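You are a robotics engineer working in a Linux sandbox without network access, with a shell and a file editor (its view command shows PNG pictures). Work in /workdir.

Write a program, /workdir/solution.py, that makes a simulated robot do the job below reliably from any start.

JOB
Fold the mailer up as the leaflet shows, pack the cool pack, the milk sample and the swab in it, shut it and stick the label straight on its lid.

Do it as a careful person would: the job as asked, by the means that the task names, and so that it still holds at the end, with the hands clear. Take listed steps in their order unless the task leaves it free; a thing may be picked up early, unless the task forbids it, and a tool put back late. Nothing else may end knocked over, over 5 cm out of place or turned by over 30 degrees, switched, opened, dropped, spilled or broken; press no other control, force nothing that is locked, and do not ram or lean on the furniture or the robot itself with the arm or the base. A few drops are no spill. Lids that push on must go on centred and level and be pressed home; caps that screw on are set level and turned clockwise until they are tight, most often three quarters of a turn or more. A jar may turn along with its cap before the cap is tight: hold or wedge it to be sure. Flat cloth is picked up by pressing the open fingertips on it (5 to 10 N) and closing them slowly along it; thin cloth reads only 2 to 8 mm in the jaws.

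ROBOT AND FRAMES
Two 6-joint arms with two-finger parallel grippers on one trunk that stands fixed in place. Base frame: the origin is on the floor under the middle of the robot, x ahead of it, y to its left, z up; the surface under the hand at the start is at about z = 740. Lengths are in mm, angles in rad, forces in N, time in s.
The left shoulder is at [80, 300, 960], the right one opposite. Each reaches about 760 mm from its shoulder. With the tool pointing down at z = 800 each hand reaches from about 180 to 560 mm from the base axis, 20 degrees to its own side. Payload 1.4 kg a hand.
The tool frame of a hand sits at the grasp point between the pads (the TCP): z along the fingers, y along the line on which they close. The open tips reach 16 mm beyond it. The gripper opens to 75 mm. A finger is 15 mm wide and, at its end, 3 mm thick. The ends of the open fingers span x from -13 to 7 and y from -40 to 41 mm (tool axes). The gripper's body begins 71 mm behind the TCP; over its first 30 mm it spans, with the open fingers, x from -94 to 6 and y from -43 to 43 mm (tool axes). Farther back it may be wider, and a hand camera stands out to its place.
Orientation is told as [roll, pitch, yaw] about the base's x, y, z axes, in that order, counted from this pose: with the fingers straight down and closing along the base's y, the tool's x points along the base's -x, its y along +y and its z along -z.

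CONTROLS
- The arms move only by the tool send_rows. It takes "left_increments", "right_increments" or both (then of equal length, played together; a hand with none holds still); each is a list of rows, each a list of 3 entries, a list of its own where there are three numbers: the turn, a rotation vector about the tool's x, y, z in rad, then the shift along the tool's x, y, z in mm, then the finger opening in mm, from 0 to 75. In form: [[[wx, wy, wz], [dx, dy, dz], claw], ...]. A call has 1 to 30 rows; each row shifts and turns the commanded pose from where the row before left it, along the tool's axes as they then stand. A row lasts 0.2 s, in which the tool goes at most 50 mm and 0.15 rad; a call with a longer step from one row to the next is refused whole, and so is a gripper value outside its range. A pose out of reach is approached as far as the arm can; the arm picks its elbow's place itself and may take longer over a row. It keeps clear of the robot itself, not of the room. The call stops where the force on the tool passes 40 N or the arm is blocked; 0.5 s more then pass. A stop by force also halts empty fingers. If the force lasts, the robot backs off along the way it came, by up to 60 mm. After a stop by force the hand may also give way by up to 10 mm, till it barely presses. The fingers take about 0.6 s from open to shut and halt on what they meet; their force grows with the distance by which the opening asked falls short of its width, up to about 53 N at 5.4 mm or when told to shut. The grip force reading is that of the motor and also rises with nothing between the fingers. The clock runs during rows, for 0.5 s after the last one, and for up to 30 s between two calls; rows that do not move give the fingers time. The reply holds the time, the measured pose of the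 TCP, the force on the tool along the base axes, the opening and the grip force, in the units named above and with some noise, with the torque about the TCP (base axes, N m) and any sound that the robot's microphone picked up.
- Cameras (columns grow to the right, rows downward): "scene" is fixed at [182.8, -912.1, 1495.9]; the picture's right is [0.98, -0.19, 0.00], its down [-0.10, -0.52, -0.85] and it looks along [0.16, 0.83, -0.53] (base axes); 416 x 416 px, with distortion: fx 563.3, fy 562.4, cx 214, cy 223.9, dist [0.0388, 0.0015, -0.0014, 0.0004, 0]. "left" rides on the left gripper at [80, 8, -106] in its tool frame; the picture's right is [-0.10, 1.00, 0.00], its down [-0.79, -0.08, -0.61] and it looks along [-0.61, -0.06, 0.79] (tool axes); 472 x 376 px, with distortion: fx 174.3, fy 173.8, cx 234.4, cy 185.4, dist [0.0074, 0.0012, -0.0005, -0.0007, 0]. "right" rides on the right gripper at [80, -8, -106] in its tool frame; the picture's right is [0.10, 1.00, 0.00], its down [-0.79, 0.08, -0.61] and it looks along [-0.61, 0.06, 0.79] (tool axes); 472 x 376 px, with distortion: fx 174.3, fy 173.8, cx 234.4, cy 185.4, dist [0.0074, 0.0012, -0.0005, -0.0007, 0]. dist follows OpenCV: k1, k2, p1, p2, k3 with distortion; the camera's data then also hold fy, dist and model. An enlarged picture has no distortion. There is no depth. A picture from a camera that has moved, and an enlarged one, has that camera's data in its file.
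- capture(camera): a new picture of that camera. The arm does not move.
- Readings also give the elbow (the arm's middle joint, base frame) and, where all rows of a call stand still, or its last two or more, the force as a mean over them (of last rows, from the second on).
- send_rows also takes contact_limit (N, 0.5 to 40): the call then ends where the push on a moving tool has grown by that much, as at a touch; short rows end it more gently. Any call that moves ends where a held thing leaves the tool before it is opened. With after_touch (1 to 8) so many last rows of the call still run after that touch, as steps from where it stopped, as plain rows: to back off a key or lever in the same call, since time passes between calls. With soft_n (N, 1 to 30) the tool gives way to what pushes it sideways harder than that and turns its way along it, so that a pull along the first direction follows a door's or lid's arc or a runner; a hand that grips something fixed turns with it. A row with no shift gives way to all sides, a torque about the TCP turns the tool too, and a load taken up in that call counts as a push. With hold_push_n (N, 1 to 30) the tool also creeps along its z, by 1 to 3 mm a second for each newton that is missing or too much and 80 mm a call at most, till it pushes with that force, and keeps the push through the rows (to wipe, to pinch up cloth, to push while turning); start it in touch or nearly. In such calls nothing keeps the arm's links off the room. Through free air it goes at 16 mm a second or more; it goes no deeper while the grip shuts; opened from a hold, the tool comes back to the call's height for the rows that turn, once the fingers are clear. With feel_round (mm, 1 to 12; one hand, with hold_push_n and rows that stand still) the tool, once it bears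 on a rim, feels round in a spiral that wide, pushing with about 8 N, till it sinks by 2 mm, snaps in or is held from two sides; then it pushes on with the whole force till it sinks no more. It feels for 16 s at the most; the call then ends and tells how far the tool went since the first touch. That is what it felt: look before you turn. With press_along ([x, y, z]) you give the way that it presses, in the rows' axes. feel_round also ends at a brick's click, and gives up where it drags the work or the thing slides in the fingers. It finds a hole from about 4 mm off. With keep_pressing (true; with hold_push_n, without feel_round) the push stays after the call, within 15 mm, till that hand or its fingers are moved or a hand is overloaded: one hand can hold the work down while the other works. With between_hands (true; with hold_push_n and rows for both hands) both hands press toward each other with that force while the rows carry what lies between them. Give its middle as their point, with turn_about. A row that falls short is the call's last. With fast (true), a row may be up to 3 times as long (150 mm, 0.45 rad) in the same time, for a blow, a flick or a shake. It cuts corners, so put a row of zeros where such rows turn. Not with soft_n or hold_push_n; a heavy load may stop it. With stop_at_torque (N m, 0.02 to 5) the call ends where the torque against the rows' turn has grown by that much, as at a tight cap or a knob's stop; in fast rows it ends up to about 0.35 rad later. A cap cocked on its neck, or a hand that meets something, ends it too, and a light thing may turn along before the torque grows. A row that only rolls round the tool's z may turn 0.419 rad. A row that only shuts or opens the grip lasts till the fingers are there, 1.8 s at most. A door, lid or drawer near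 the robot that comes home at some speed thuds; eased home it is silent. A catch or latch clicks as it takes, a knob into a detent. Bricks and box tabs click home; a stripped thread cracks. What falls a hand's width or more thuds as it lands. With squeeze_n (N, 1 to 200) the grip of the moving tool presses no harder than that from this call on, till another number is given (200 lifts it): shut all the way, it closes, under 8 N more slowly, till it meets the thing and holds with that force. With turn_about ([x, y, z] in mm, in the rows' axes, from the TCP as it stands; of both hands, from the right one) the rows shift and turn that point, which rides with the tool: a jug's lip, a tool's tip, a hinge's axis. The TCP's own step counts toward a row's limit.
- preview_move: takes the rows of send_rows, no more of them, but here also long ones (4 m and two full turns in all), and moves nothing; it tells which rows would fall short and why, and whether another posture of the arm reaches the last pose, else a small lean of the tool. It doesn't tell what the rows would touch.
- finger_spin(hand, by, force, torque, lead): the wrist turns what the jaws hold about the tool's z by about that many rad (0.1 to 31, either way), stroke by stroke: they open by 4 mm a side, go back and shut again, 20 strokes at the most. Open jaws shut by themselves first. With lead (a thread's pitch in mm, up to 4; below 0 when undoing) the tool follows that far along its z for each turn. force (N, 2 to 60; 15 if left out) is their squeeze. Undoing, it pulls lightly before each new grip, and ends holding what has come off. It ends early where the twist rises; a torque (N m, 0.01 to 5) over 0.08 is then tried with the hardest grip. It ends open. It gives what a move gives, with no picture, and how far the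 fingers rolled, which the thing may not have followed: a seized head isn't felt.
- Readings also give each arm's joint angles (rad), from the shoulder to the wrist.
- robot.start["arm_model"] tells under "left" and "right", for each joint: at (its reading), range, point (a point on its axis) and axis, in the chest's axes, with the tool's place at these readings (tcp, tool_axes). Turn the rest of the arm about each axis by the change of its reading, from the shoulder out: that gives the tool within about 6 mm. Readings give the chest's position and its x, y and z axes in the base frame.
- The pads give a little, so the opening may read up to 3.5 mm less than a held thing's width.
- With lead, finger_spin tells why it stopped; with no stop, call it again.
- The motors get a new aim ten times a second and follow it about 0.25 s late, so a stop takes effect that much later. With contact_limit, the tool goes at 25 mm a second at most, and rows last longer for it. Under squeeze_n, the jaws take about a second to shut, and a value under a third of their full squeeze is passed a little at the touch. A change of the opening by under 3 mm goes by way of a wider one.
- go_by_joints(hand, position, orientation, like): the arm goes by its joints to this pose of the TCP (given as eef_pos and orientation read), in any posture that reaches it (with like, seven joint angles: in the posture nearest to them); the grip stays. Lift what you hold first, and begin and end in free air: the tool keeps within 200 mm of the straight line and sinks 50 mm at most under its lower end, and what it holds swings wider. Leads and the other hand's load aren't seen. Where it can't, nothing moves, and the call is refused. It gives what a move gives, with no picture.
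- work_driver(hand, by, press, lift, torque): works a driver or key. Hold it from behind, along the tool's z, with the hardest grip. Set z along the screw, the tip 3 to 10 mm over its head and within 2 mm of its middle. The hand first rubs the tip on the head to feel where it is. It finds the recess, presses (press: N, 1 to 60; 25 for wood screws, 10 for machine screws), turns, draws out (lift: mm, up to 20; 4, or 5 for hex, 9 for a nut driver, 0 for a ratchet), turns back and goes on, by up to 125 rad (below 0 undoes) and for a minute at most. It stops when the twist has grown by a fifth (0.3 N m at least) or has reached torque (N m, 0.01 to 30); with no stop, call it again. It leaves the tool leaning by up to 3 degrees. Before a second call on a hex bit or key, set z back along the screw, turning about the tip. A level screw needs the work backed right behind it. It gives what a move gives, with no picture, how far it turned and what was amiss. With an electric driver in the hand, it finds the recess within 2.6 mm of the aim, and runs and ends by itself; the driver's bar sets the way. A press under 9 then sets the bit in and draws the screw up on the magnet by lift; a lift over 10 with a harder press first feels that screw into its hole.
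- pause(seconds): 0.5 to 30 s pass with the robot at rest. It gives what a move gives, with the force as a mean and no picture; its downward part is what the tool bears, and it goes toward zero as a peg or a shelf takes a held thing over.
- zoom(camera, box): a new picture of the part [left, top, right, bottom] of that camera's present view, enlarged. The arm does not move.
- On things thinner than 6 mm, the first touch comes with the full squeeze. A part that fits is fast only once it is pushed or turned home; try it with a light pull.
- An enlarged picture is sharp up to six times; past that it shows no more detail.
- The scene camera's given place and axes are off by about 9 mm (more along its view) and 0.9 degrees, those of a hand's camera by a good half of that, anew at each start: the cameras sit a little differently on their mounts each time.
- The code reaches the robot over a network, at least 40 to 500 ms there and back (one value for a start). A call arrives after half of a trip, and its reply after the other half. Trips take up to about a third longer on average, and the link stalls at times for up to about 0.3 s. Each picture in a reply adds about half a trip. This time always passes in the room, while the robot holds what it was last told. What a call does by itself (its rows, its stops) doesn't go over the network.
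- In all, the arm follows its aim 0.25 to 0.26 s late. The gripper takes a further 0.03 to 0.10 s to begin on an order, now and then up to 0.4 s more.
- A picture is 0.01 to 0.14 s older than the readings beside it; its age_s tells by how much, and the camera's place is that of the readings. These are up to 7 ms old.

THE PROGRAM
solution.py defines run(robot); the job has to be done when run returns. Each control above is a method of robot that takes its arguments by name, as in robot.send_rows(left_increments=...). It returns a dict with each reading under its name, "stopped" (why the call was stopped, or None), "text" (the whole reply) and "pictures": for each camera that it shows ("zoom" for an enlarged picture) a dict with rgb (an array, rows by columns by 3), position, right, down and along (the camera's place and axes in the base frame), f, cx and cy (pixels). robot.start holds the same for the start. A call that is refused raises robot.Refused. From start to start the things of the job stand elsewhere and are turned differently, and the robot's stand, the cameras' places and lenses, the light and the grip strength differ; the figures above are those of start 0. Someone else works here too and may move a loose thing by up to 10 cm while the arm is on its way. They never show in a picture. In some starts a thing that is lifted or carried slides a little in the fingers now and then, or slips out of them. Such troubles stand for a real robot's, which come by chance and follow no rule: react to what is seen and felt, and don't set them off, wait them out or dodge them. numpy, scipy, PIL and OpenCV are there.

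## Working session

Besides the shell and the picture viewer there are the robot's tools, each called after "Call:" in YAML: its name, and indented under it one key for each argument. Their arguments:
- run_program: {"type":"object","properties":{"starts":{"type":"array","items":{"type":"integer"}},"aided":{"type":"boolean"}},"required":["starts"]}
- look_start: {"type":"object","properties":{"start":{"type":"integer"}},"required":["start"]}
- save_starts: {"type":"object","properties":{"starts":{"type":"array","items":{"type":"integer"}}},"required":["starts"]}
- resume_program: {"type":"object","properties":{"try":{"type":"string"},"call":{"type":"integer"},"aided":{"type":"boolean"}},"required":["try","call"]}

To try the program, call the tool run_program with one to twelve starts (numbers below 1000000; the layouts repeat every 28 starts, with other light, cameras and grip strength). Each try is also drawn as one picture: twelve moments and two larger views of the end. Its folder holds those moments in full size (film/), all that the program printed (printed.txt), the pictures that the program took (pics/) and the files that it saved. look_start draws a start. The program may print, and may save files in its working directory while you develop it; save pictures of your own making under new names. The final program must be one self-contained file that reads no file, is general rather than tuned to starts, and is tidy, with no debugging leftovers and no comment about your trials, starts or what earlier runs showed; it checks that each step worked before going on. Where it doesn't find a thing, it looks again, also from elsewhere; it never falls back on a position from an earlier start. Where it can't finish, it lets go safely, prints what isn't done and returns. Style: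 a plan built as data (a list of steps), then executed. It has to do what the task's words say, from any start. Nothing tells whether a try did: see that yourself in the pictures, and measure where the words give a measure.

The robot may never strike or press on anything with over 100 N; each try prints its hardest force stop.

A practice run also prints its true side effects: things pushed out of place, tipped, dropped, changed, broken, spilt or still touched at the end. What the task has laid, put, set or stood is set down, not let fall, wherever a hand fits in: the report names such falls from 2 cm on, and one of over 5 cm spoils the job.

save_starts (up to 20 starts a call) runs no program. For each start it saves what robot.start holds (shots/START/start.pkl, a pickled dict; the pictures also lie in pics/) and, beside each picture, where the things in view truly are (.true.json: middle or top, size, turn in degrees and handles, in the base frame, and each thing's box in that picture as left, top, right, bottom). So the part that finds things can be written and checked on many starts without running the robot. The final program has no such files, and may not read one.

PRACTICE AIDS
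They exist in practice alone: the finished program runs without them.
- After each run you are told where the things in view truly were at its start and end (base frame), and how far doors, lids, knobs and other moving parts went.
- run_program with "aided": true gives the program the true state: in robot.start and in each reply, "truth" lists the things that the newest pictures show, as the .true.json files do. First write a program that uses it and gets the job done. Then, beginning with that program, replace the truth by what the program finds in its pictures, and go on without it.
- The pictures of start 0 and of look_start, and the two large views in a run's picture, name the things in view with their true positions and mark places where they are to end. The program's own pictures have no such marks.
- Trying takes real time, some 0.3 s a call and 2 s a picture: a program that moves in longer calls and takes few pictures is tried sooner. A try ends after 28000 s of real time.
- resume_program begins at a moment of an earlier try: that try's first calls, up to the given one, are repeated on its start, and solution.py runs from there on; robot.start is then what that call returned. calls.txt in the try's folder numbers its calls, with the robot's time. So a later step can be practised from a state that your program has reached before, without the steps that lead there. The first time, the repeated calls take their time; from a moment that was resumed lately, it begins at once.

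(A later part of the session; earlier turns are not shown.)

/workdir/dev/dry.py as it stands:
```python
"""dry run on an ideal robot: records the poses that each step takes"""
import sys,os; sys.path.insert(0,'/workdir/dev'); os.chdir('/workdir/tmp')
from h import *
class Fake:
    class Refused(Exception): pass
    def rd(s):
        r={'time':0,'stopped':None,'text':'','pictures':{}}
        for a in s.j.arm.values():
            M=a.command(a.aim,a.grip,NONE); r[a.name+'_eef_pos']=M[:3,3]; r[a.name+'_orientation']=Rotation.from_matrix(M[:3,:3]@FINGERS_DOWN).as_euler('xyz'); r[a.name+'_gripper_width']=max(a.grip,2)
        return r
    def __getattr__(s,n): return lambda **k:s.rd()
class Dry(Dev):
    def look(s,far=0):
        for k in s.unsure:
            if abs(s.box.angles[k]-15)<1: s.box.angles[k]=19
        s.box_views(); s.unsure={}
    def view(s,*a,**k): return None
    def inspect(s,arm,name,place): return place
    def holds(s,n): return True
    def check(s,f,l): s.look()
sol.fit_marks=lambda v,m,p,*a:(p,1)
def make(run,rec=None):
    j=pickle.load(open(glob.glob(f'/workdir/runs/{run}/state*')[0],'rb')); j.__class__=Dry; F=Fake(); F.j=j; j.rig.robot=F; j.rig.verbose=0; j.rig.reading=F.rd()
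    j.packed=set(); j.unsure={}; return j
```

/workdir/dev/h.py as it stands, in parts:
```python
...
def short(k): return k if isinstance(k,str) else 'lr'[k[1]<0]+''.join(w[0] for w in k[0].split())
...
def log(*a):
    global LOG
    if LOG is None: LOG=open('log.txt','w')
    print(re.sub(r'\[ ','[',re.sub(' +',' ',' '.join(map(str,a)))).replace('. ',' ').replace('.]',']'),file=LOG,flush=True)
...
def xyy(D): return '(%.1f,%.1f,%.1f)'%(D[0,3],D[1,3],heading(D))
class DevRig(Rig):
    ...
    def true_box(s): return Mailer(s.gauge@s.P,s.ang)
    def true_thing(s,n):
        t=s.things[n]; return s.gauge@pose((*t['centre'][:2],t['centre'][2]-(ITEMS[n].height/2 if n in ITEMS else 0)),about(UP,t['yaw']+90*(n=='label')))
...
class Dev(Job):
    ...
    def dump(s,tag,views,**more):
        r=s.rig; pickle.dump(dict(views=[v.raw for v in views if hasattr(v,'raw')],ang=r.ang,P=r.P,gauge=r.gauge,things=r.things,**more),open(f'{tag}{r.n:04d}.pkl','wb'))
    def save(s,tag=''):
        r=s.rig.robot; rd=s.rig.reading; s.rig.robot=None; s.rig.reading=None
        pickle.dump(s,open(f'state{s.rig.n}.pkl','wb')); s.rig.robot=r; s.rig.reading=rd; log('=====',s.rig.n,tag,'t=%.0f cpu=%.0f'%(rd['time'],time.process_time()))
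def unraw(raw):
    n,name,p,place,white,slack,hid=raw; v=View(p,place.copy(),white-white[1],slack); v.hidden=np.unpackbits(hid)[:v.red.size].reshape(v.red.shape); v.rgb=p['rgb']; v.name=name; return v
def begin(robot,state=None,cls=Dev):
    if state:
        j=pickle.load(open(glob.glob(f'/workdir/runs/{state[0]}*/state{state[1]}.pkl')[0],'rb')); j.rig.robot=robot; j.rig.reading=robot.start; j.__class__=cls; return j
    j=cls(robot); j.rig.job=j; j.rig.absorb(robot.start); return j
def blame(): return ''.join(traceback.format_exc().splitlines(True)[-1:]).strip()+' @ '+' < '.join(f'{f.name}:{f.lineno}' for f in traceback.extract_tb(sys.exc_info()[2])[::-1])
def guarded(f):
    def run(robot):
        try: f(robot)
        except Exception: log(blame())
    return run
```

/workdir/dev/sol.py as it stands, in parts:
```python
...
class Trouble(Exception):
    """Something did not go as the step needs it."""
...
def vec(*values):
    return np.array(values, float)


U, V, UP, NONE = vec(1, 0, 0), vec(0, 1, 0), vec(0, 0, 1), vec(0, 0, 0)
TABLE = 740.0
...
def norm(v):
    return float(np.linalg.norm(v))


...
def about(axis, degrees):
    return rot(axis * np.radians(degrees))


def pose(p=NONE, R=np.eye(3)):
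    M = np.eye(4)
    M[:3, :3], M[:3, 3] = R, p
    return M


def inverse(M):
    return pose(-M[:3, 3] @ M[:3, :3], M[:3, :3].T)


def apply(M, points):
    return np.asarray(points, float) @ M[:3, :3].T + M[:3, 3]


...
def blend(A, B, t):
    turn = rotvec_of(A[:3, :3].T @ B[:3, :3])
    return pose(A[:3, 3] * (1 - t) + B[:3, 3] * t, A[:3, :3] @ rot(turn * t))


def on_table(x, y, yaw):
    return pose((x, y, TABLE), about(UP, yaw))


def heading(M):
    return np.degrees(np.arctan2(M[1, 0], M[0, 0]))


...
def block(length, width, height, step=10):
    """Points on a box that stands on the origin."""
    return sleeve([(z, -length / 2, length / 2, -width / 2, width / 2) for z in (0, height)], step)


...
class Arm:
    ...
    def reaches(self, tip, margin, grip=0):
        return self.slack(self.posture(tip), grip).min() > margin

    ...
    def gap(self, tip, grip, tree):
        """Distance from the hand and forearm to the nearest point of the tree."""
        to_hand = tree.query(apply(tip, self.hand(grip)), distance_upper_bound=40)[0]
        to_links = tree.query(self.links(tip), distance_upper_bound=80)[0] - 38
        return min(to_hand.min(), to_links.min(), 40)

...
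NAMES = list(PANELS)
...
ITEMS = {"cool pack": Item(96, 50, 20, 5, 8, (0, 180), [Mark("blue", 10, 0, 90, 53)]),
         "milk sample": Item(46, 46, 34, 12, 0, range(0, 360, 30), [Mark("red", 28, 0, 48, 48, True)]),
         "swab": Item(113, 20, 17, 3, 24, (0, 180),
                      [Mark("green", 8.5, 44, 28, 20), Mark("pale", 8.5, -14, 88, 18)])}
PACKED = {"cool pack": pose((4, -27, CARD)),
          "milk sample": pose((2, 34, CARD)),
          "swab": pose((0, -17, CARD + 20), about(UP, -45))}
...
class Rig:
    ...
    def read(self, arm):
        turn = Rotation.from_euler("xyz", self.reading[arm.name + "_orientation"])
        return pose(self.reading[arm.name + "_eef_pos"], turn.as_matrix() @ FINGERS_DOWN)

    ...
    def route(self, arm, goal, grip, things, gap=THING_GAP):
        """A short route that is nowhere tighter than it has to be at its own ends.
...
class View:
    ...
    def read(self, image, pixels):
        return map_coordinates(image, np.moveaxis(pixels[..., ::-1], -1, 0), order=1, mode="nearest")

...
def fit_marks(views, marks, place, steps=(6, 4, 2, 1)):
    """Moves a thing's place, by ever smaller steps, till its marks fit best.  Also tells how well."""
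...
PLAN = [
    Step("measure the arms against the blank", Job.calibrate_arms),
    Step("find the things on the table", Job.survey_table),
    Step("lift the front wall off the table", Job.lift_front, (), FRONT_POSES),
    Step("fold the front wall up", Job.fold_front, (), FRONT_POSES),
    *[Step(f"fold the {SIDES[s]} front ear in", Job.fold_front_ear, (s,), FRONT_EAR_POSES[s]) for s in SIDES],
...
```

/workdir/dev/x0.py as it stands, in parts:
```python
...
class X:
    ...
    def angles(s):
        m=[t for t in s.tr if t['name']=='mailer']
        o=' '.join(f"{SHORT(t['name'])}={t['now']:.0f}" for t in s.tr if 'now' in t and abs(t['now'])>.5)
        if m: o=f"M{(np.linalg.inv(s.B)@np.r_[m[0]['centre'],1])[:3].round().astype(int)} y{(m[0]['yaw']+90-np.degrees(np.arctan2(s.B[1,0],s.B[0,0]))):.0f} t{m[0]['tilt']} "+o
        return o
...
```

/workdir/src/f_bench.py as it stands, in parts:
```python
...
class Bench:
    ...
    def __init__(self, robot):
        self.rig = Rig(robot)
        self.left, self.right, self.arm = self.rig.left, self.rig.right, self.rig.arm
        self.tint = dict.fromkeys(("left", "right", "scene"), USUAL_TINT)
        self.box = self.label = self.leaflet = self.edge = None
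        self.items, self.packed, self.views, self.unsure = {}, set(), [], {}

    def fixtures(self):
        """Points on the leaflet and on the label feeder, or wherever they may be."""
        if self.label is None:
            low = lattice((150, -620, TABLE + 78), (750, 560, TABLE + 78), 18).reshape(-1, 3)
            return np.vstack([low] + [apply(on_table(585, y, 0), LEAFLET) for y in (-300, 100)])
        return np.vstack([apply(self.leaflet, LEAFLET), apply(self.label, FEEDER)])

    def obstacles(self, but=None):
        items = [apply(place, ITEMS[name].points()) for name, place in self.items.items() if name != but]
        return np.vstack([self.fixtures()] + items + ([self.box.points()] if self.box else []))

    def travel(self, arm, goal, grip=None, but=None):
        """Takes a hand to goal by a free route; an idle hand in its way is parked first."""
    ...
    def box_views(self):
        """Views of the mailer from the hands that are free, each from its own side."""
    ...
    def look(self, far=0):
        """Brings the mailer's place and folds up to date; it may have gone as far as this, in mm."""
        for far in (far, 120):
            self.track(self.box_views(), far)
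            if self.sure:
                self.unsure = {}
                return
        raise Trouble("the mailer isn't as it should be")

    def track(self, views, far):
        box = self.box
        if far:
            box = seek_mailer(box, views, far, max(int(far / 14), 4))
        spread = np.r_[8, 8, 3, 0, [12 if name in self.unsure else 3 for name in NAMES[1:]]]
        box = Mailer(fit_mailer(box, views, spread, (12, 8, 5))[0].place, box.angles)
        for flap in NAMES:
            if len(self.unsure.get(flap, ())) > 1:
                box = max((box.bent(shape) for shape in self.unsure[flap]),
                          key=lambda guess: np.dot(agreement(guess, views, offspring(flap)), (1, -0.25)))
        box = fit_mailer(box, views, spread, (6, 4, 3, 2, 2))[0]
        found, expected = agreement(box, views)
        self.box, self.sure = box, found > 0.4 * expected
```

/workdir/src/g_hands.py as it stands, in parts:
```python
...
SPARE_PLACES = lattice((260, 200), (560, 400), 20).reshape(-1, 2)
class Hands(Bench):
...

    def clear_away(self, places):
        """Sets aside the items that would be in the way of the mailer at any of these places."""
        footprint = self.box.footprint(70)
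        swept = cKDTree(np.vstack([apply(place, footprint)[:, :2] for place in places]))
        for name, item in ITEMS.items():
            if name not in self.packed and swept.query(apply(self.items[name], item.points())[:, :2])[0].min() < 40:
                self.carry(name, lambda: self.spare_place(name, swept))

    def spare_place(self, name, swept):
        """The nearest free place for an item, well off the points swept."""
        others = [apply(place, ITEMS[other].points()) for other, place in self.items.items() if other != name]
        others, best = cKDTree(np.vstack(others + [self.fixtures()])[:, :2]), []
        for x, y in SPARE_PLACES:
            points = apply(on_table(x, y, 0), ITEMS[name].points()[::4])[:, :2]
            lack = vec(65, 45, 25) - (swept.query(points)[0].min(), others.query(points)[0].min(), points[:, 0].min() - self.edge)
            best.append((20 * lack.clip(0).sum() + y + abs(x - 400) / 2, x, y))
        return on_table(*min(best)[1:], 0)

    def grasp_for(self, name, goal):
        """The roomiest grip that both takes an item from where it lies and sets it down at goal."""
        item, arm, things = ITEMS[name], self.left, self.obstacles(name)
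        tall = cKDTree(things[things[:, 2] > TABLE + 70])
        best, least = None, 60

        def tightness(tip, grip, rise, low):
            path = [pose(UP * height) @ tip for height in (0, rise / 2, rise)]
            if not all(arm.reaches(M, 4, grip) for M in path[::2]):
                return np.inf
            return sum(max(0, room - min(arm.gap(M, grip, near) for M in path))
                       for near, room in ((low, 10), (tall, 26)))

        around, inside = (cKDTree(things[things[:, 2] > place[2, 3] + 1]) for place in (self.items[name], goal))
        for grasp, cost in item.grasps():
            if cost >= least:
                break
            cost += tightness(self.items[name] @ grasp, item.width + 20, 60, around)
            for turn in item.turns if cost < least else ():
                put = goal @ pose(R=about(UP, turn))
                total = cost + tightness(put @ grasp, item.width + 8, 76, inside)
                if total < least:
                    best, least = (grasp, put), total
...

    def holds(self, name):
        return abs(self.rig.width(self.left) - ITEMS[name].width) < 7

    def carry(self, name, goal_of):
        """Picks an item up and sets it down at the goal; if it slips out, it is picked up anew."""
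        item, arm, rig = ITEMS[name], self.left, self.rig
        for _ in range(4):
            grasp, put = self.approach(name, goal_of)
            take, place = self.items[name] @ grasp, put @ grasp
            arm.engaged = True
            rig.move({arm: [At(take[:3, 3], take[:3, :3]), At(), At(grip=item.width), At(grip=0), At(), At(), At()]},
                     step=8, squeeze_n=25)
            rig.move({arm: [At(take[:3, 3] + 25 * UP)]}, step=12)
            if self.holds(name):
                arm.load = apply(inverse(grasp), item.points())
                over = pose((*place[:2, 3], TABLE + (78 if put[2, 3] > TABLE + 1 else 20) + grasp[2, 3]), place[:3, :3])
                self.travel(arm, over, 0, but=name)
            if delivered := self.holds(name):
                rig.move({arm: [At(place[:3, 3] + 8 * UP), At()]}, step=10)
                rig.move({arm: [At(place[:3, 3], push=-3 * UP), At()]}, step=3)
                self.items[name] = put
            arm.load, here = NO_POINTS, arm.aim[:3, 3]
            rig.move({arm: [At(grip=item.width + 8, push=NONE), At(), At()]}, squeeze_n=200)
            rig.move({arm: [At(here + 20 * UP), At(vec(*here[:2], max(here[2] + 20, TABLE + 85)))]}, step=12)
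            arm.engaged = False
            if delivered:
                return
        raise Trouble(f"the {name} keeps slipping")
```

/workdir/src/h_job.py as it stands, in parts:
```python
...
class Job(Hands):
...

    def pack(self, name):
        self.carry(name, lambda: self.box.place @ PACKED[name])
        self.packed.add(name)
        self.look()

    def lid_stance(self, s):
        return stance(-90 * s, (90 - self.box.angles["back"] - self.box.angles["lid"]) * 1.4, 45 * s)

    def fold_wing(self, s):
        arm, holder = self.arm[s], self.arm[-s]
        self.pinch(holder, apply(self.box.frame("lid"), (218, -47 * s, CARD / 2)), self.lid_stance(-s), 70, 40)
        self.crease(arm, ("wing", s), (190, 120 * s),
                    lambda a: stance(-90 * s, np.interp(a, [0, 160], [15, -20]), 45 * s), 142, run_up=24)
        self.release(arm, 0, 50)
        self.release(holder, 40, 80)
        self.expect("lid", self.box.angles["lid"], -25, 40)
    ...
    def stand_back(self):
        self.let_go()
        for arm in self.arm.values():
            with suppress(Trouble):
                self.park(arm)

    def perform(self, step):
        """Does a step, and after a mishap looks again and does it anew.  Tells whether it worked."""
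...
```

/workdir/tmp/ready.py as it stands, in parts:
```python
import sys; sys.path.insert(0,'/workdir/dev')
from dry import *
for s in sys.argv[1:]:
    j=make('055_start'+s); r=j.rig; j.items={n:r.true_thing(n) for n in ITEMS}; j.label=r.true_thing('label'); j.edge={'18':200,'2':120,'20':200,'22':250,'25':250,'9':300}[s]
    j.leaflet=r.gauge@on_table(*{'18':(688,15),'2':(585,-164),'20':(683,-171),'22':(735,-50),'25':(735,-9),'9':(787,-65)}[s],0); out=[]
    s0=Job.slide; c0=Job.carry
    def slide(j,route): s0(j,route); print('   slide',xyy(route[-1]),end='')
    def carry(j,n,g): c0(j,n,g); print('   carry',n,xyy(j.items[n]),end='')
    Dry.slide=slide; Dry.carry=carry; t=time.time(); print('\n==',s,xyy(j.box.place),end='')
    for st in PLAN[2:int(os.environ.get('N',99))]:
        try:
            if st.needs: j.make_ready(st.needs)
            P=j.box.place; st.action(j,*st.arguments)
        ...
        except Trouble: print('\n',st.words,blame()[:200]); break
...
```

```bash
cd /workdir && python - <<'E'
s=open('src/g_hands.py').read()
a=s.index('    def clear_away'); b=s.index('    def holds')
s=s[:a]+'''    def clear_away(self, places):
        """Sets aside the items that would be in the way of the mailer at any of these places."""
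        footprint = self.box.footprint(70)
        swept = np.vstack([apply(place, footprint) for place in places])
        for name in list(self.items):
            if cKDTree(swept[:, :2]).query(apply(self.items[name], ITEMS[name].points())[:, :2])[0].min() < 40:
                self.carry(name, self.spare_places(name, swept))

    def spare_places(self, name, swept):
        """Free places for an item, well off the points swept; the best come first."""
        others = [apply(place, ITEMS[other].points()) for other, place in self.items.items() if other != name]
        swept, others = cKDTree(swept[:, :2]), cKDTree(np.vstack(others + [self.fixtures()])[:, :2])

        def cost(place):
            points = apply(place, ITEMS[name].points()[::4])[:, :2]
            gaps = swept.query(points)[0].min(), others.query(points)[0].min(), points[:, 0].min() - self.edge
            return 20 * (vec(65, 45, 25) - gaps).clip(0).sum() + place[1, 3] + abs(place[0, 3] - 400) / 2

        return sorted((on_table(x, y, 0) for x, y in SPARE_PLACES), key=cost)[:40]

    def grasp_for(self, name, goals):
        """The roomiest grip that takes an item from where it lies and sets it down at the first goal it can."""
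        item, arm, things = ITEMS[name], self.left, self.obstacles(name)
        tall = cKDTree(things[things[:, 2] > TABLE + 70])
        around = cKDTree(things[things[:, 2] > TABLE + 1])
        grasps, takes = item.grasps(), {}

        def tightness(tip, grip, rise, low):
            path = [pose(UP * height) @ tip for height in (0, rise / 2, rise)]
            if not all(arm.reaches(M, 4, grip) for M in path[::2]):
                return np.inf
            return sum(max(0, room - min(arm.gap(M, grip, near) for M in path))
                       for near, room in ((low, 10), (tall, 26)))

        for goal in goals:
            best, least, inside = None, 30, cKDTree(things[things[:, 2] > goal[2, 3] + 1])
            for number, (grasp, cost) in enumerate(grasps):
                if cost < least and number not in takes:
                    takes[number] = cost + tightness(self.items[name] @ grasp, item.width + 20, 60, around)
                for turn in item.turns if takes.get(number, np.inf) < least else ():
                    put = goal @ pose(R=about(UP, turn))
                    total = takes[number] + tightness(put @ grasp, item.width + 8, 76, inside)
                    if total < least:
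                        best, least = (grasp, put), total - 0.5
            if best:
                return best
        raise Trouble(f"there is no way to grip the {name}")

    def approach(self, name, goals):
        """Brings the open hand over an item, and makes sure from there that it still lies so."""
        item, arm = ITEMS[name], self.left
        for _ in range(3):
            self.items[name] = self.inspect(arm, name, self.items[name])
            grasp, put = self.grasp_for(name, goals)
            self.travel(arm, pose(60 * UP) @ self.items[name] @ grasp, item.width + 20)
            view = self.view(arm, apply(self.items[name], block(150, 110, 30, 60)))
            place, score = fit_marks([view], item.marks, self.items[name], (3, 2, 1))
            if score > 0.4 and norm((place - self.items[name])[:3, 3]) < 12:
                self.items[name] = blend(place, self.items[name], 0.3)
                return grasp, put
        raise Trouble(f"the {name} isn't where it was seen")

'''+s[b:]
s=s.replace('def carry(self, name, goal_of):','def carry(self, name, goals):').replace('self.approach(name, goal_of)','self.approach(name, goals)').replace('sets it down at the goal; if it slips','sets it down at one of the goals; if it slips')
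open('src/g_hands.py','w').write(s)
s=open('src/h_job.py').read()
a=s.index('    def pack('); b=s.index('    def lid_stance')
s=s[:a]+'''    def pack(self, name):
        """Puts an item in; one that lies awkwardly is first set down nearer, for another grip."""
        for _ in range(2):
            goal = self.box.place @ PACKED[name]
            self.carry(name, [goal] + self.spare_places(name, self.box.points()))
            if norm((self.items[name] - goal)[:3, 3]) < 1:
                place, score = fit_marks(self.look(), ITEMS[name].marks[:1], self.items[name], (6, 3))
                place = inverse(self.box.place) @ place
                if score > 0.2 and (abs(place[:2, 3]) < (40, 62)).all():
                    self.packed[name] = place
                    del self.items[name]
                    return
        raise Trouble(f"the {name} isn't in the box")

'''+s[b:]
open('src/h_job.py','w').write(s)
s=open('src/f_bench.py').read()
s=s.replace("{}, set(), [], {}","{}, {}, [], {}")
s=s.replace('''        items = [apply(place, ITEMS[name].points()) for name, place in self.items.items() if name != but]
''','''        places = self.items | {name: self.box.place @ place for name, place in self.packed.items()}
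        items = [apply(place, ITEMS[name].points()) for name, place in places.items() if name != but]
''').replace('''            self.track(self.box_views(), far)
            if self.sure:
                self.unsure = {}
                return
''','''            if self.track(views := self.box_views(), far):
                self.unsure = {}
                return views
''').replace('''        self.box, self.sure = box, found > 0.4 * expected
''','''        if found > 0.4 * expected:
            self.box = box
        return self.box is box
''')
open('src/f_bench.py','w').write(s)
s=open('dev/dry.py').read()
s=s.replace('j.packed=set()','j.packed={}')
open('dev/dry.py','w').write(s)
s=open('dev/h.py').read()
s=s.replace('''def unraw(raw)''','''BRIEF=None
def brief(*a):
    global BRIEF
    if BRIEF is None: BRIEF=open('brief.txt','w')
    print(*a,file=BRIEF,flush=True); log('##',*a)
class Watch(Dev):
    """the real job, compared with the truth; cheat mends what the eyes get wrong"""
    cheat=1
    def calibrate_arms(s):
        Dev.calibrate_arms(s); r=s.rig
        if r.P is not None: r.gauge=s.box.place@inverse(r.P); brief('gauge',xyy(inverse(r.P)@s.box.place))
    def survey_table(s):
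        Dev.survey_table(s); s.views=[]; brief('edge',s.edge,'leaflet',xyy(s.leaflet),*[n[:4]+xyy(inverse(s.rig.true_thing(n))@P) for n,P in s.items.items() if n in s.rig.things])
    def scan(s,*a):
        v=Dev.scan(s,*a); s.dump('scan',v); return v
    def inspect(s,arm,n,place):
        P=Dev.inspect(s,arm,n,place); r=s.rig
        if n in r.things:
            T=r.true_thing(n); brief(' ',r.n,'inspect',n,xyy(inverse(T)@P),'moved %.0f'%norm((P-place)[:2,3]))
            if s.cheat and norm((T-P)[:2,3])>12: brief('  FIX'); return T
        return P
    def track(s,views,far):
        prior=copy.deepcopy(s.box); s.dump('look',views,prior=prior,unsure=s.unsure,far=far); t=time.time(); ok=Dev.track(s,views,far); r=s.rig
        if r.P is None: return ok
        T=r.true_box(); D=inverse(T.place)@s.box.place; bad={k:s.box.angles[k]-T.angles[k] for k in NAMES if abs(s.box.angles[k]-T.angles[k])>(8 if k[0] in('top','inner') else 4)}
        fix=s.cheat and (not ok or norm(D[:2,3])>4 or abs(heading(D))>2.5 or any(abs(bad.get(k,0))>10 for k in s.unsure))
        brief(' ',r.n,'look','' if ok else 'UNSURE',xyy(D),'drift%.0f'%norm((T.place-prior.place)[:2,3]),' '.join(f'{short(k)}={T.angles[k]:.0f}' for k in s.unsure),'| err',' '.join(f'{short(k)}{v:+.0f}' for k,v in bad.items()),'FIX'*bool(fix))
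        if fix: s.box=T; return True
        return ok
    def slide(s,route): brief(' ',s.rig.n,'slide to',xyy(route[-1])); Dev.slide(s,route)
    def carry(s,n,g):
        Dev.carry(s,n,g)
        if n in s.rig.things: brief(' ',s.rig.n,'carried',n,xyy(s.items[n]),'err',xyy(inverse(s.items[n])@s.rig.true_thing(n)),'tilt',s.rig.things[n]['tilt'])
def play_plan(j,first=0,last=99):
    sol.print=lambda *a:brief('  TROUBLE',j.rig.n,blame()[:230])
    for i,st in list(enumerate(PLAN))[first:last]:
        if i>1: j.save(f'before {i}')
        brief(i,st.words,'@',j.rig.n)
        if not j.perform(st): brief('GAVE UP'); break
    j.stand_back(); r=j.rig
    if r.P is not None:
        T=r.true_box(); brief('END cpu%.0f'%time.process_time(),' '.join(f'{short(k)}={v:.0f}' for k,v in T.angles.items()),*[n[:4]+xyy(inverse(T.place)@r.true_thing(n)) for n in [*ITEMS,'label'] if n in r.things])
def unraw(raw)''')
s=s.replace("        except Exception: log(blame())","        except Exception: brief('CRASH',blame())")
open('dev/h.py','w').write(s)
E
python tmp/build.py; N=4 python tmp/ready.py 2; cat > solution.py <<'E'
import sys; sys.path.insert(0,'/workdir/dev')
from h import *
@guarded
def run(robot):
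    play_plan(begin(robot,cls=Watch))
E
```

```text
== 2 (283.0,-54.0,-47.8)   carry cool pack (440.0,400.0,180.0)   carry milk sample (560.0,400.0,30.0)   carry swab (260.0,400.0,180.0)   slide (261.5,40.5,-13.9)   carry swab (260.0,400.0,180.0)   slide (360.0,135.0,20.0)   carry swab (260.0,400.0,180.0)   carry swab (260.0,400.0,180.0)
 cpu 17
```

Call:
run_program:
  starts: [19,25,5,9]
  aided: true

```text
start 19: the program ran to its end; ended at 581 s after 387 calls; force stops 0; side effects: none; picture: runs/056_start19/film.png
truly, at the start (base frame, mm): mailer middle [331.0, -69.0, 741.0], turned -103.0 degrees; cool pack middle [279.0, 256.0, 750.0], turned 86.0 degrees; mailer inside top [335.0, -70.0, 743.0], turned -103.0 degrees; milk sample middle [407.0, 241.0, 757.0], turned -34.0 degrees; swab middle [545.0, 206.0, 748.0], turned 131.0 degrees; label middle [422.0, -390.0, 815.0], turned -106.0 degrees; mailer front wall middle [244.0, -49.0, 741.0], turned to 0.0 degrees (shut 90.0, open 0.0); mailer right outer wall middle [304.0, -188.0, 741.0], turned to -0.0 degrees (shut 90.0, open 0.0); mailer back wall middle [419.0, -89.0, 741.0], turned to -0.0 degrees (shut 90.0, open 0.0); mailer right front ear middle [220.0, -160.0, 741.0], turned to -0.0 degrees (shut 90.0, open 0.0); mailer right wall top middle [297.0, -221.0, 741.0], turned to 0.0 degrees (shut 90.0, open 0.0); mailer right back ear middle [392.0, -200.0, 741.0], turned to 0.0 degrees (shut 90.0, open 0.0); mailer left inner wall middle [373.0, 115.0, 741.0], turned to 0.0 degrees (shut 90.0, open 0.0); mailer left front ear middle [271.0, 61.0, 741.0], turned to -0.0 degrees (shut 90.0, open 0.0); mailer left outer wall middle [358.0, 49.0, 741.0], turned to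 -0.0 degrees (shut 90.0, open 0.0); mailer left wall top middle [366.0, 82.0, 741.0], turned to 0.0 degrees (shut 90.0, open 0.0)
truly, at the end (base frame, mm): mailer middle [352.0, 1.0, 741.0], turned -94.0 degrees; cool pack middle [396.0, 336.0, 750.0], turned 0.0 degrees; mailer inside top [356.0, 1.0, 743.0], turned -94.0 degrees; milk sample middle [270.0, 317.0, 757.0], turned -34.0 degrees; swab middle [547.0, 237.0, 748.0], turned 180.0 degrees; label middle [422.0, -390.0, 815.0], turned -106.0 degrees; mailer right inner wall middle [337.0, -187.0, 742.0], turned to -0.0 degrees (shut 90.0, open 0.0); label feeder middle [458.0, -400.0, 777.0], turned -106.0 degrees; mailer left inner wall middle [367.0, 189.0, 742.0], turned to -0.0 degrees (shut 90.0, open 0.0); mailer right wall top middle [340.0, -154.0, 742.0], turned to 0.0 degrees (shut 90.0, open 0.0); mailer left wall top middle [364.0, 156.0, 742.0], turned to 0.1 degrees (shut 90.0, open 0.0); mailer right outer wall middle [343.0, -120.0, 741.0], turned to -0.0 degrees (shut 90.0, open 0.0); mailer left front ear middle [322.0, 92.0, 774.0], turned to 88.1 degrees (shut 90.0, open 0.0); mailer right front ear middle [308.0, -82.0, 774.0], turned to 93.3 degrees (shut 90.0, open 0.0); mailer left outer wall middle [362.0, 122.0, 742.0], turned to 0.1 degrees (shut 90.0, open 0.0); mailer right back ear middle [431.0, -119.0, 742.0], turned to 0.0 degrees (shut 90.0, open 0.0)
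truly, parts that move: mailer front wall turns from 90 (shut) to 0 (open) degrees: 0 at the start, 0 to 138.7 on the way, 82.3 at the end; mailer right outer wall turns from 90 (shut) to 0 (open) degrees: -0 at the start, -0 to -0 on the way, -0 at the end; mailer back wall turns from 90 (shut) to 0 (open) degrees: -0 at the start, -0 to -0 on the way, 0 at the end; mailer right front ear turns from 90 (shut) to 0 (open) degrees: -0 at the start, -8 to 158.1 on the way, 93.3 at the end; mailer right wall top turns from 90 (shut) to 0 (open) degrees: 0 at the start, 0 to 0.1 on the way, 0 at the end; mailer right back ear turns from 90 (shut) to 0 (open) degrees: 0 at the start, 0 to 0.1 on the way, 0 at the end; mailer left inner wall turns from 90 (shut) to 0 (open) degrees: 0 at the start, 0 to 0 on the way, -0 at the end; mailer left front ear turns from 90 (shut) to 0 (open) degrees: -0 at the start, -8 to 149.5 on the way, 88.1 at the end

start 25: the program ran to its end; ended at 910 s after 526 calls; force stops 0; side effects: none; picture: runs/056_start25/film.png
truly, at the start (base frame, mm): mailer middle [430.0, 83.0, 741.0], turned -113.0 degrees; cool pack middle [614.0, 325.0, 750.0], turned 0.0 degrees; mailer inside top [434.0, 81.0, 743.0], turned -113.0 degrees; milk sample middle [425.0, 420.0, 757.0], turned -167.0 degrees; swab middle [504.0, 513.0, 748.0], turned 65.0 degrees; label middle [509.0, -223.0, 815.0], turned -116.0 degrees; black lead middle [388.0, -430.0, 743.0]; mailer left front ear middle [393.0, 222.0, 741.0], turned to -0.0 degrees (shut 90.0, open 0.0); red lead middle [388.0, -540.0, 743.0]; black plug middle [507.0, -396.0, 746.0], turned -90.0 degrees; mailer left inner wall middle [503.0, 257.0, 741.0], turned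 to 0.0 degrees (shut 90.0, open 0.0); mailer left wall top middle [490.0, 226.0, 741.0], turned to 0.0 degrees (shut 90.0, open 0.0); mailer left outer wall middle [477.0, 195.0, 741.0], turned to -0.0 degrees (shut 90.0, open 0.0); black plug middle [507.0, -464.0, 746.0], turned -90.0 degrees; mailer front wall middle [348.0, 117.0, 741.0], turned to 0.0 degrees (shut 90.0, open 0.0); red plug middle [507.0, -506.0, 746.0], turned -90.0 degrees
truly, at the end (base frame, mm): mailer middle [407.0, 35.0, 742.0], turned -91.0 degrees; cool pack middle [555.0, 385.0, 750.0], turned 0.0 degrees; mailer inside top [411.0, 35.0, 743.0], turned -91.0 degrees; milk sample middle [425.0, 420.0, 757.0], turned -167.0 degrees; swab middle [504.0, 513.0, 748.0], turned 65.0 degrees; label middle [509.0, -223.0, 815.0], turned -116.0 degrees; mailer left inner wall middle [411.0, 224.0, 742.0], turned to 0.5 degrees (shut 90.0, open 0.0); mailer left front ear middle [373.0, 127.0, 773.0], turned to 80.7 degrees (shut 90.0, open 0.0); mailer left wall top middle [410.0, 190.0, 742.0], turned to 0.3 degrees (shut 90.0, open 0.0); black lead middle [388.0, -430.0, 743.0]; mailer left outer wall middle [409.0, 157.0, 742.0], turned to 0.0 degrees (shut 90.0, open 0.0); mailer right inner wall middle [404.0, -153.0, 742.0], turned to -0.0 degrees (shut 90.0, open 0.0); label feeder middle [543.0, -239.0, 777.0], turned -116.0 degrees; mailer right wall top middle [404.0, -120.0, 742.0], turned to 0.0 degrees (shut 90.0, open 0.0); black plug middle [507.0, -396.0, 746.0], turned -90.0 degrees; mailer right front ear middle [370.0, -50.0, 773.0], turned to 92.6 degrees (shut 90.0, open 0.0)
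truly, parts that move: mailer left front ear turns from 90 (shut) to 0 (open) degrees: -0 at the start, -19.1 to 138.8 on the way, 80.7 at the end; mailer left inner wall turns from 90 (shut) to 0 (open) degrees: 0 at the start, -0.8 to 0.5 on the way, 0.5 at the end; mailer left wall top turns from 90 (shut) to 0 (open) degrees: 0 at the start, -0.8 to 0.3 on the way, 0.3 at the end; mailer left outer wall turns from 90 (shut) to 0 (open) degrees: -0 at the start, -0 to 0.8 on the way, 0 at the end; mailer front wall turns from 90 (shut) to 0 (open) degrees: 0 at the start, 0 to 143.2 on the way, 84.3 at the end; mailer right inner wall turns from 90 (shut) to 0 (open) degrees: 0 at the start, 0 to 0.1 on the way, -0 at the end; mailer right front ear turns from 90 (shut) to 0 (open) degrees: -0 at the start, -19.1 to 158.2 on the way, 92.6 at the end; mailer back wall turns from 90 (shut) to 0 (open) degrees: -0 at the start, -0 to 0.1 on the way, 0 at the end

start 5: the program ran to its end; ended at 598 s after 931 calls; force stops 0; side effects: none; picture: runs/056_start5/film.png
truly, at the start (base frame, mm): mailer middle [282.0, -75.0, 741.0], turned -105.0 degrees; cool pack middle [324.0, 280.0, 750.0], turned 146.0 degrees; mailer inside top [285.0, -76.0, 743.0], turned -105.0 degrees; milk sample middle [455.0, 128.0, 757.0], turned -32.0 degrees; swab middle [527.0, 182.0, 748.0], turned 89.0 degrees; label middle [415.0, -405.0, 815.0], turned -115.0 degrees; mailer front wall middle [195.0, -52.0, 741.0], turned to 0.0 degrees (shut 90.0, open 0.0); mailer right outer wall middle [251.0, -192.0, 741.0], turned to -0.0 degrees (shut 90.0, open 0.0); mailer back wall middle [368.0, -97.0, 741.0], turned to -0.0 degrees (shut 90.0, open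 0.0); mailer right front ear middle [167.0, -162.0, 741.0], turned to -0.0 degrees (shut 90.0, open 0.0); mailer right wall top middle [242.0, -225.0, 741.0], turned to 0.0 degrees (shut 90.0, open 0.0); mailer left outer wall middle [312.0, 43.0, 741.0], turned to -0.0 degrees (shut 90.0, open 0.0); mailer left front ear middle [225.0, 58.0, 741.0], turned to -0.0 degrees (shut 90.0, open 0.0); mailer right back ear middle [338.0, -207.0, 741.0], turned to 0.0 degrees (shut 90.0, open 0.0); mailer left back ear middle [396.0, 13.0, 741.0], turned to 0.0 degrees (shut 90.0, open 0.0); mailer right inner wall middle [234.0, -257.0, 741.0], turned to 0.0 degrees (shut 90.0, open 0.0)
truly, at the end (base frame, mm): mailer middle [282.0, -75.0, 741.0], turned -105.0 degrees; cool pack middle [488.0, 389.0, 750.0], turned 179.0 degrees; mailer inside top [285.0, -76.0, 743.0], turned -105.0 degrees; milk sample middle [271.0, 394.0, 757.0], turned -28.0 degrees; swab middle [527.0, 182.0, 748.0], turned 89.0 degrees; label middle [415.0, -405.0, 815.0], turned -115.0 degrees; mailer right back ear middle [338.0, -207.0, 741.0], turned to 0.0 degrees (shut 90.0, open 0.0); mailer right inner wall middle [234.0, -257.0, 741.0], turned to 0.0 degrees (shut 90.0, open 0.0); mailer right wall top middle [242.0, -225.0, 741.0], turned to 0.0 degrees (shut 90.0, open 0.0); label feeder middle [450.0, -421.0, 777.0], turned -115.0 degrees; mailer right lid wing middle [428.0, -218.0, 741.0], turned to 0.0 degrees (shut 90.0, open 0.0); mailer right outer wall middle [251.0, -192.0, 741.0], turned to -0.0 degrees (shut 90.0, open 0.0); mailer left inner wall middle [329.0, 108.0, 741.0], turned to 0.0 degrees (shut 90.0, open 0.0); mailer back wall middle [368.0, -97.0, 741.0],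 turned to -0.0 degrees (shut 90.0, open 0.0); mailer right front ear middle [167.0, -162.0, 741.0], turned to -0.0 degrees (shut 90.0, open 0.0); mailer left wall top middle [321.0, 76.0, 741.0], turned to 0.0 degrees (shut 90.0, open 0.0)
truly, parts that move: mailer front wall turns from 90 (shut) to 0 (open) degrees: 0 at the start, 0 to 0 on the way, 0 at the end; mailer right outer wall turns from 90 (shut) to 0 (open) degrees: -0 at the start, -0 to -0 on the way, -0 at the end; mailer back wall turns from 90 (shut) to 0 (open) degrees: -0 at the start, -0 to -0 on the way, -0 at the end; mailer right front ear turns from 90 (shut) to 0 (open) degrees: -0 at the start, -0 to -0 on the way, -0 at the end; mailer right wall top turns from 90 (shut) to 0 (open) degrees: 0 at the start, 0 to 0 on the way, 0 at the end; mailer left outer wall turns from 90 (shut) to 0 (open) degrees: -0 at the start, -0 to -0 on the way, -0 at the end; mailer left front ear turns from 90 (shut) to 0 (open) degrees: -0 at the start, -0 to -0 on the way, -0 at the end; mailer right back ear turns from 90 (shut) to 0 (open) degrees: 0 at the start, 0 to 0 on the way, 0 at the end

start 9: the program ran to its end; ended at 251 s after 209 calls; force stops 0; side effects: none; picture: runs/056_start9/film.png
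truly, at the start (base frame, mm): mailer middle [465.0, 16.0, 741.0], turned -123.0 degrees; cool pack middle [479.0, 372.0, 750.0], turned -139.0 degrees; mailer inside top [468.0, 14.0, 743.0], turned -123.0 degrees; milk sample middle [368.0, 216.0, 757.0], turned 20.0 degrees; swab middle [675.0, 188.0, 748.0], turned -82.0 degrees; label middle [496.0, -418.0, 815.0], turned -81.0 degrees; mailer right front ear middle [329.0, -32.0, 741.0], turned to -0.0 degrees (shut 90.0, open 0.0); mailer right wall top middle [381.0, -115.0, 741.0], turned to 0.0 degrees (shut 90.0, open 0.0); mailer right inner wall middle [363.0, -143.0, 741.0], turned to 0.0 degrees (shut 90.0, open 0.0); mailer right outer wall middle [399.0, -86.0, 741.0], turned to -0.0 degrees (shut 90.0, open 0.0); mailer left front ear middle [452.0, 159.0, 741.0], turned to -0.0 degrees (shut 90.0, open 0.0); mailer front wall middle [390.0, 64.0, 741.0], turned to 0.0 degrees (shut 90.0, open 0.0); mailer right back ear middle [477.0, -128.0, 741.0], turned to 0.0 degrees (shut 90.0, open 0.0); mailer left outer wall middle [531.0, 118.0, 741.0], turned to -0.0 degrees (shut 90.0, open 0.0); mailer left wall top middle [549.0, 146.0, 741.0], turned to 0.0 degrees (shut 90.0, open 0.0); mailer left inner wall middle [567.0, 174.0, 741.0], turned to 0.0 degrees (shut 90.0, open 0.0)
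truly, at the end (base frame, mm): mailer middle [465.0, 16.0, 741.0], turned -123.0 degrees; cool pack middle [479.0, 372.0, 750.0], turned -139.0 degrees; mailer inside top [468.0, 14.0, 743.0], turned -123.0 degrees; milk sample middle [357.0, 326.0, 757.0], turned 21.0 degrees; swab middle [735.0, 120.0, 748.0], turned -79.0 degrees; label middle [496.0, -418.0, 815.0], turned -81.0 degrees; mailer right inner wall middle [363.0, -143.0, 741.0], turned to 0.0 degrees (shut 90.0, open 0.0); mailer right wall top middle [381.0, -115.0, 741.0], turned to 0.0 degrees (shut 90.0, open 0.0); mailer left front ear middle [452.0, 159.0, 741.0], turned to -0.0 degrees (shut 90.0, open 0.0); label feeder middle [534.0, -411.0, 777.0], turned -81.0 degrees; mailer right back ear middle [477.0, -128.0, 741.0], turned to 0.0 degrees (shut 90.0, open 0.0); mailer right outer wall middle [399.0, -86.0, 741.0], turned to -0.0 degrees (shut 90.0, open 0.0); mailer front wall middle [390.0, 64.0, 741.0], turned to 0.0 degrees (shut 90.0, open 0.0); mailer right lid wing middle [560.0, -167.0, 741.0], turned to 0.0 degrees (shut 90.0, open 0.0); mailer right front ear middle [329.0, -32.0, 741.0], turned to -0.0 degrees (shut 90.0, open 0.0); mailer left wall top middle [549.0, 146.0, 741.0], turned to 0.0 degrees (shut 90.0, open 0.0)
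truly, parts that move: mailer right front ear turns from 90 (shut) to 0 (open) degrees: -0 at the start, -0 to -0 on the way, -0 at the end; mailer right wall top turns from 90 (shut) to 0 (open) degrees: 0 at the start, 0 to 0 on the way, 0 at the end; mailer right inner wall turns from 90 (shut) to 0 (open) degrees: 0 at the start, 0 to 0 on the way, 0 at the end; mailer right outer wall turns from 90 (shut) to 0 (open) degrees: -0 at the start, -0 to -0 on the way, -0 at the end; mailer left front ear turns from 90 (shut) to 0 (open) degrees: -0 at the start, -0 to -0 on the way, -0 at the end; mailer front wall turns from 90 (shut) to 0 (open) degrees: 0 at the start, 0 to 0 on the way, 0 at the end; mailer right back ear turns from 90 (shut) to 0 (open) degrees: 0 at the start, 0 to 0 on the way, 0 at the end; mailer left outer wall turns from 90 (shut) to 0 (open) degrees: -0 at the start, -0 to -0 on the way, -0 at the end
```

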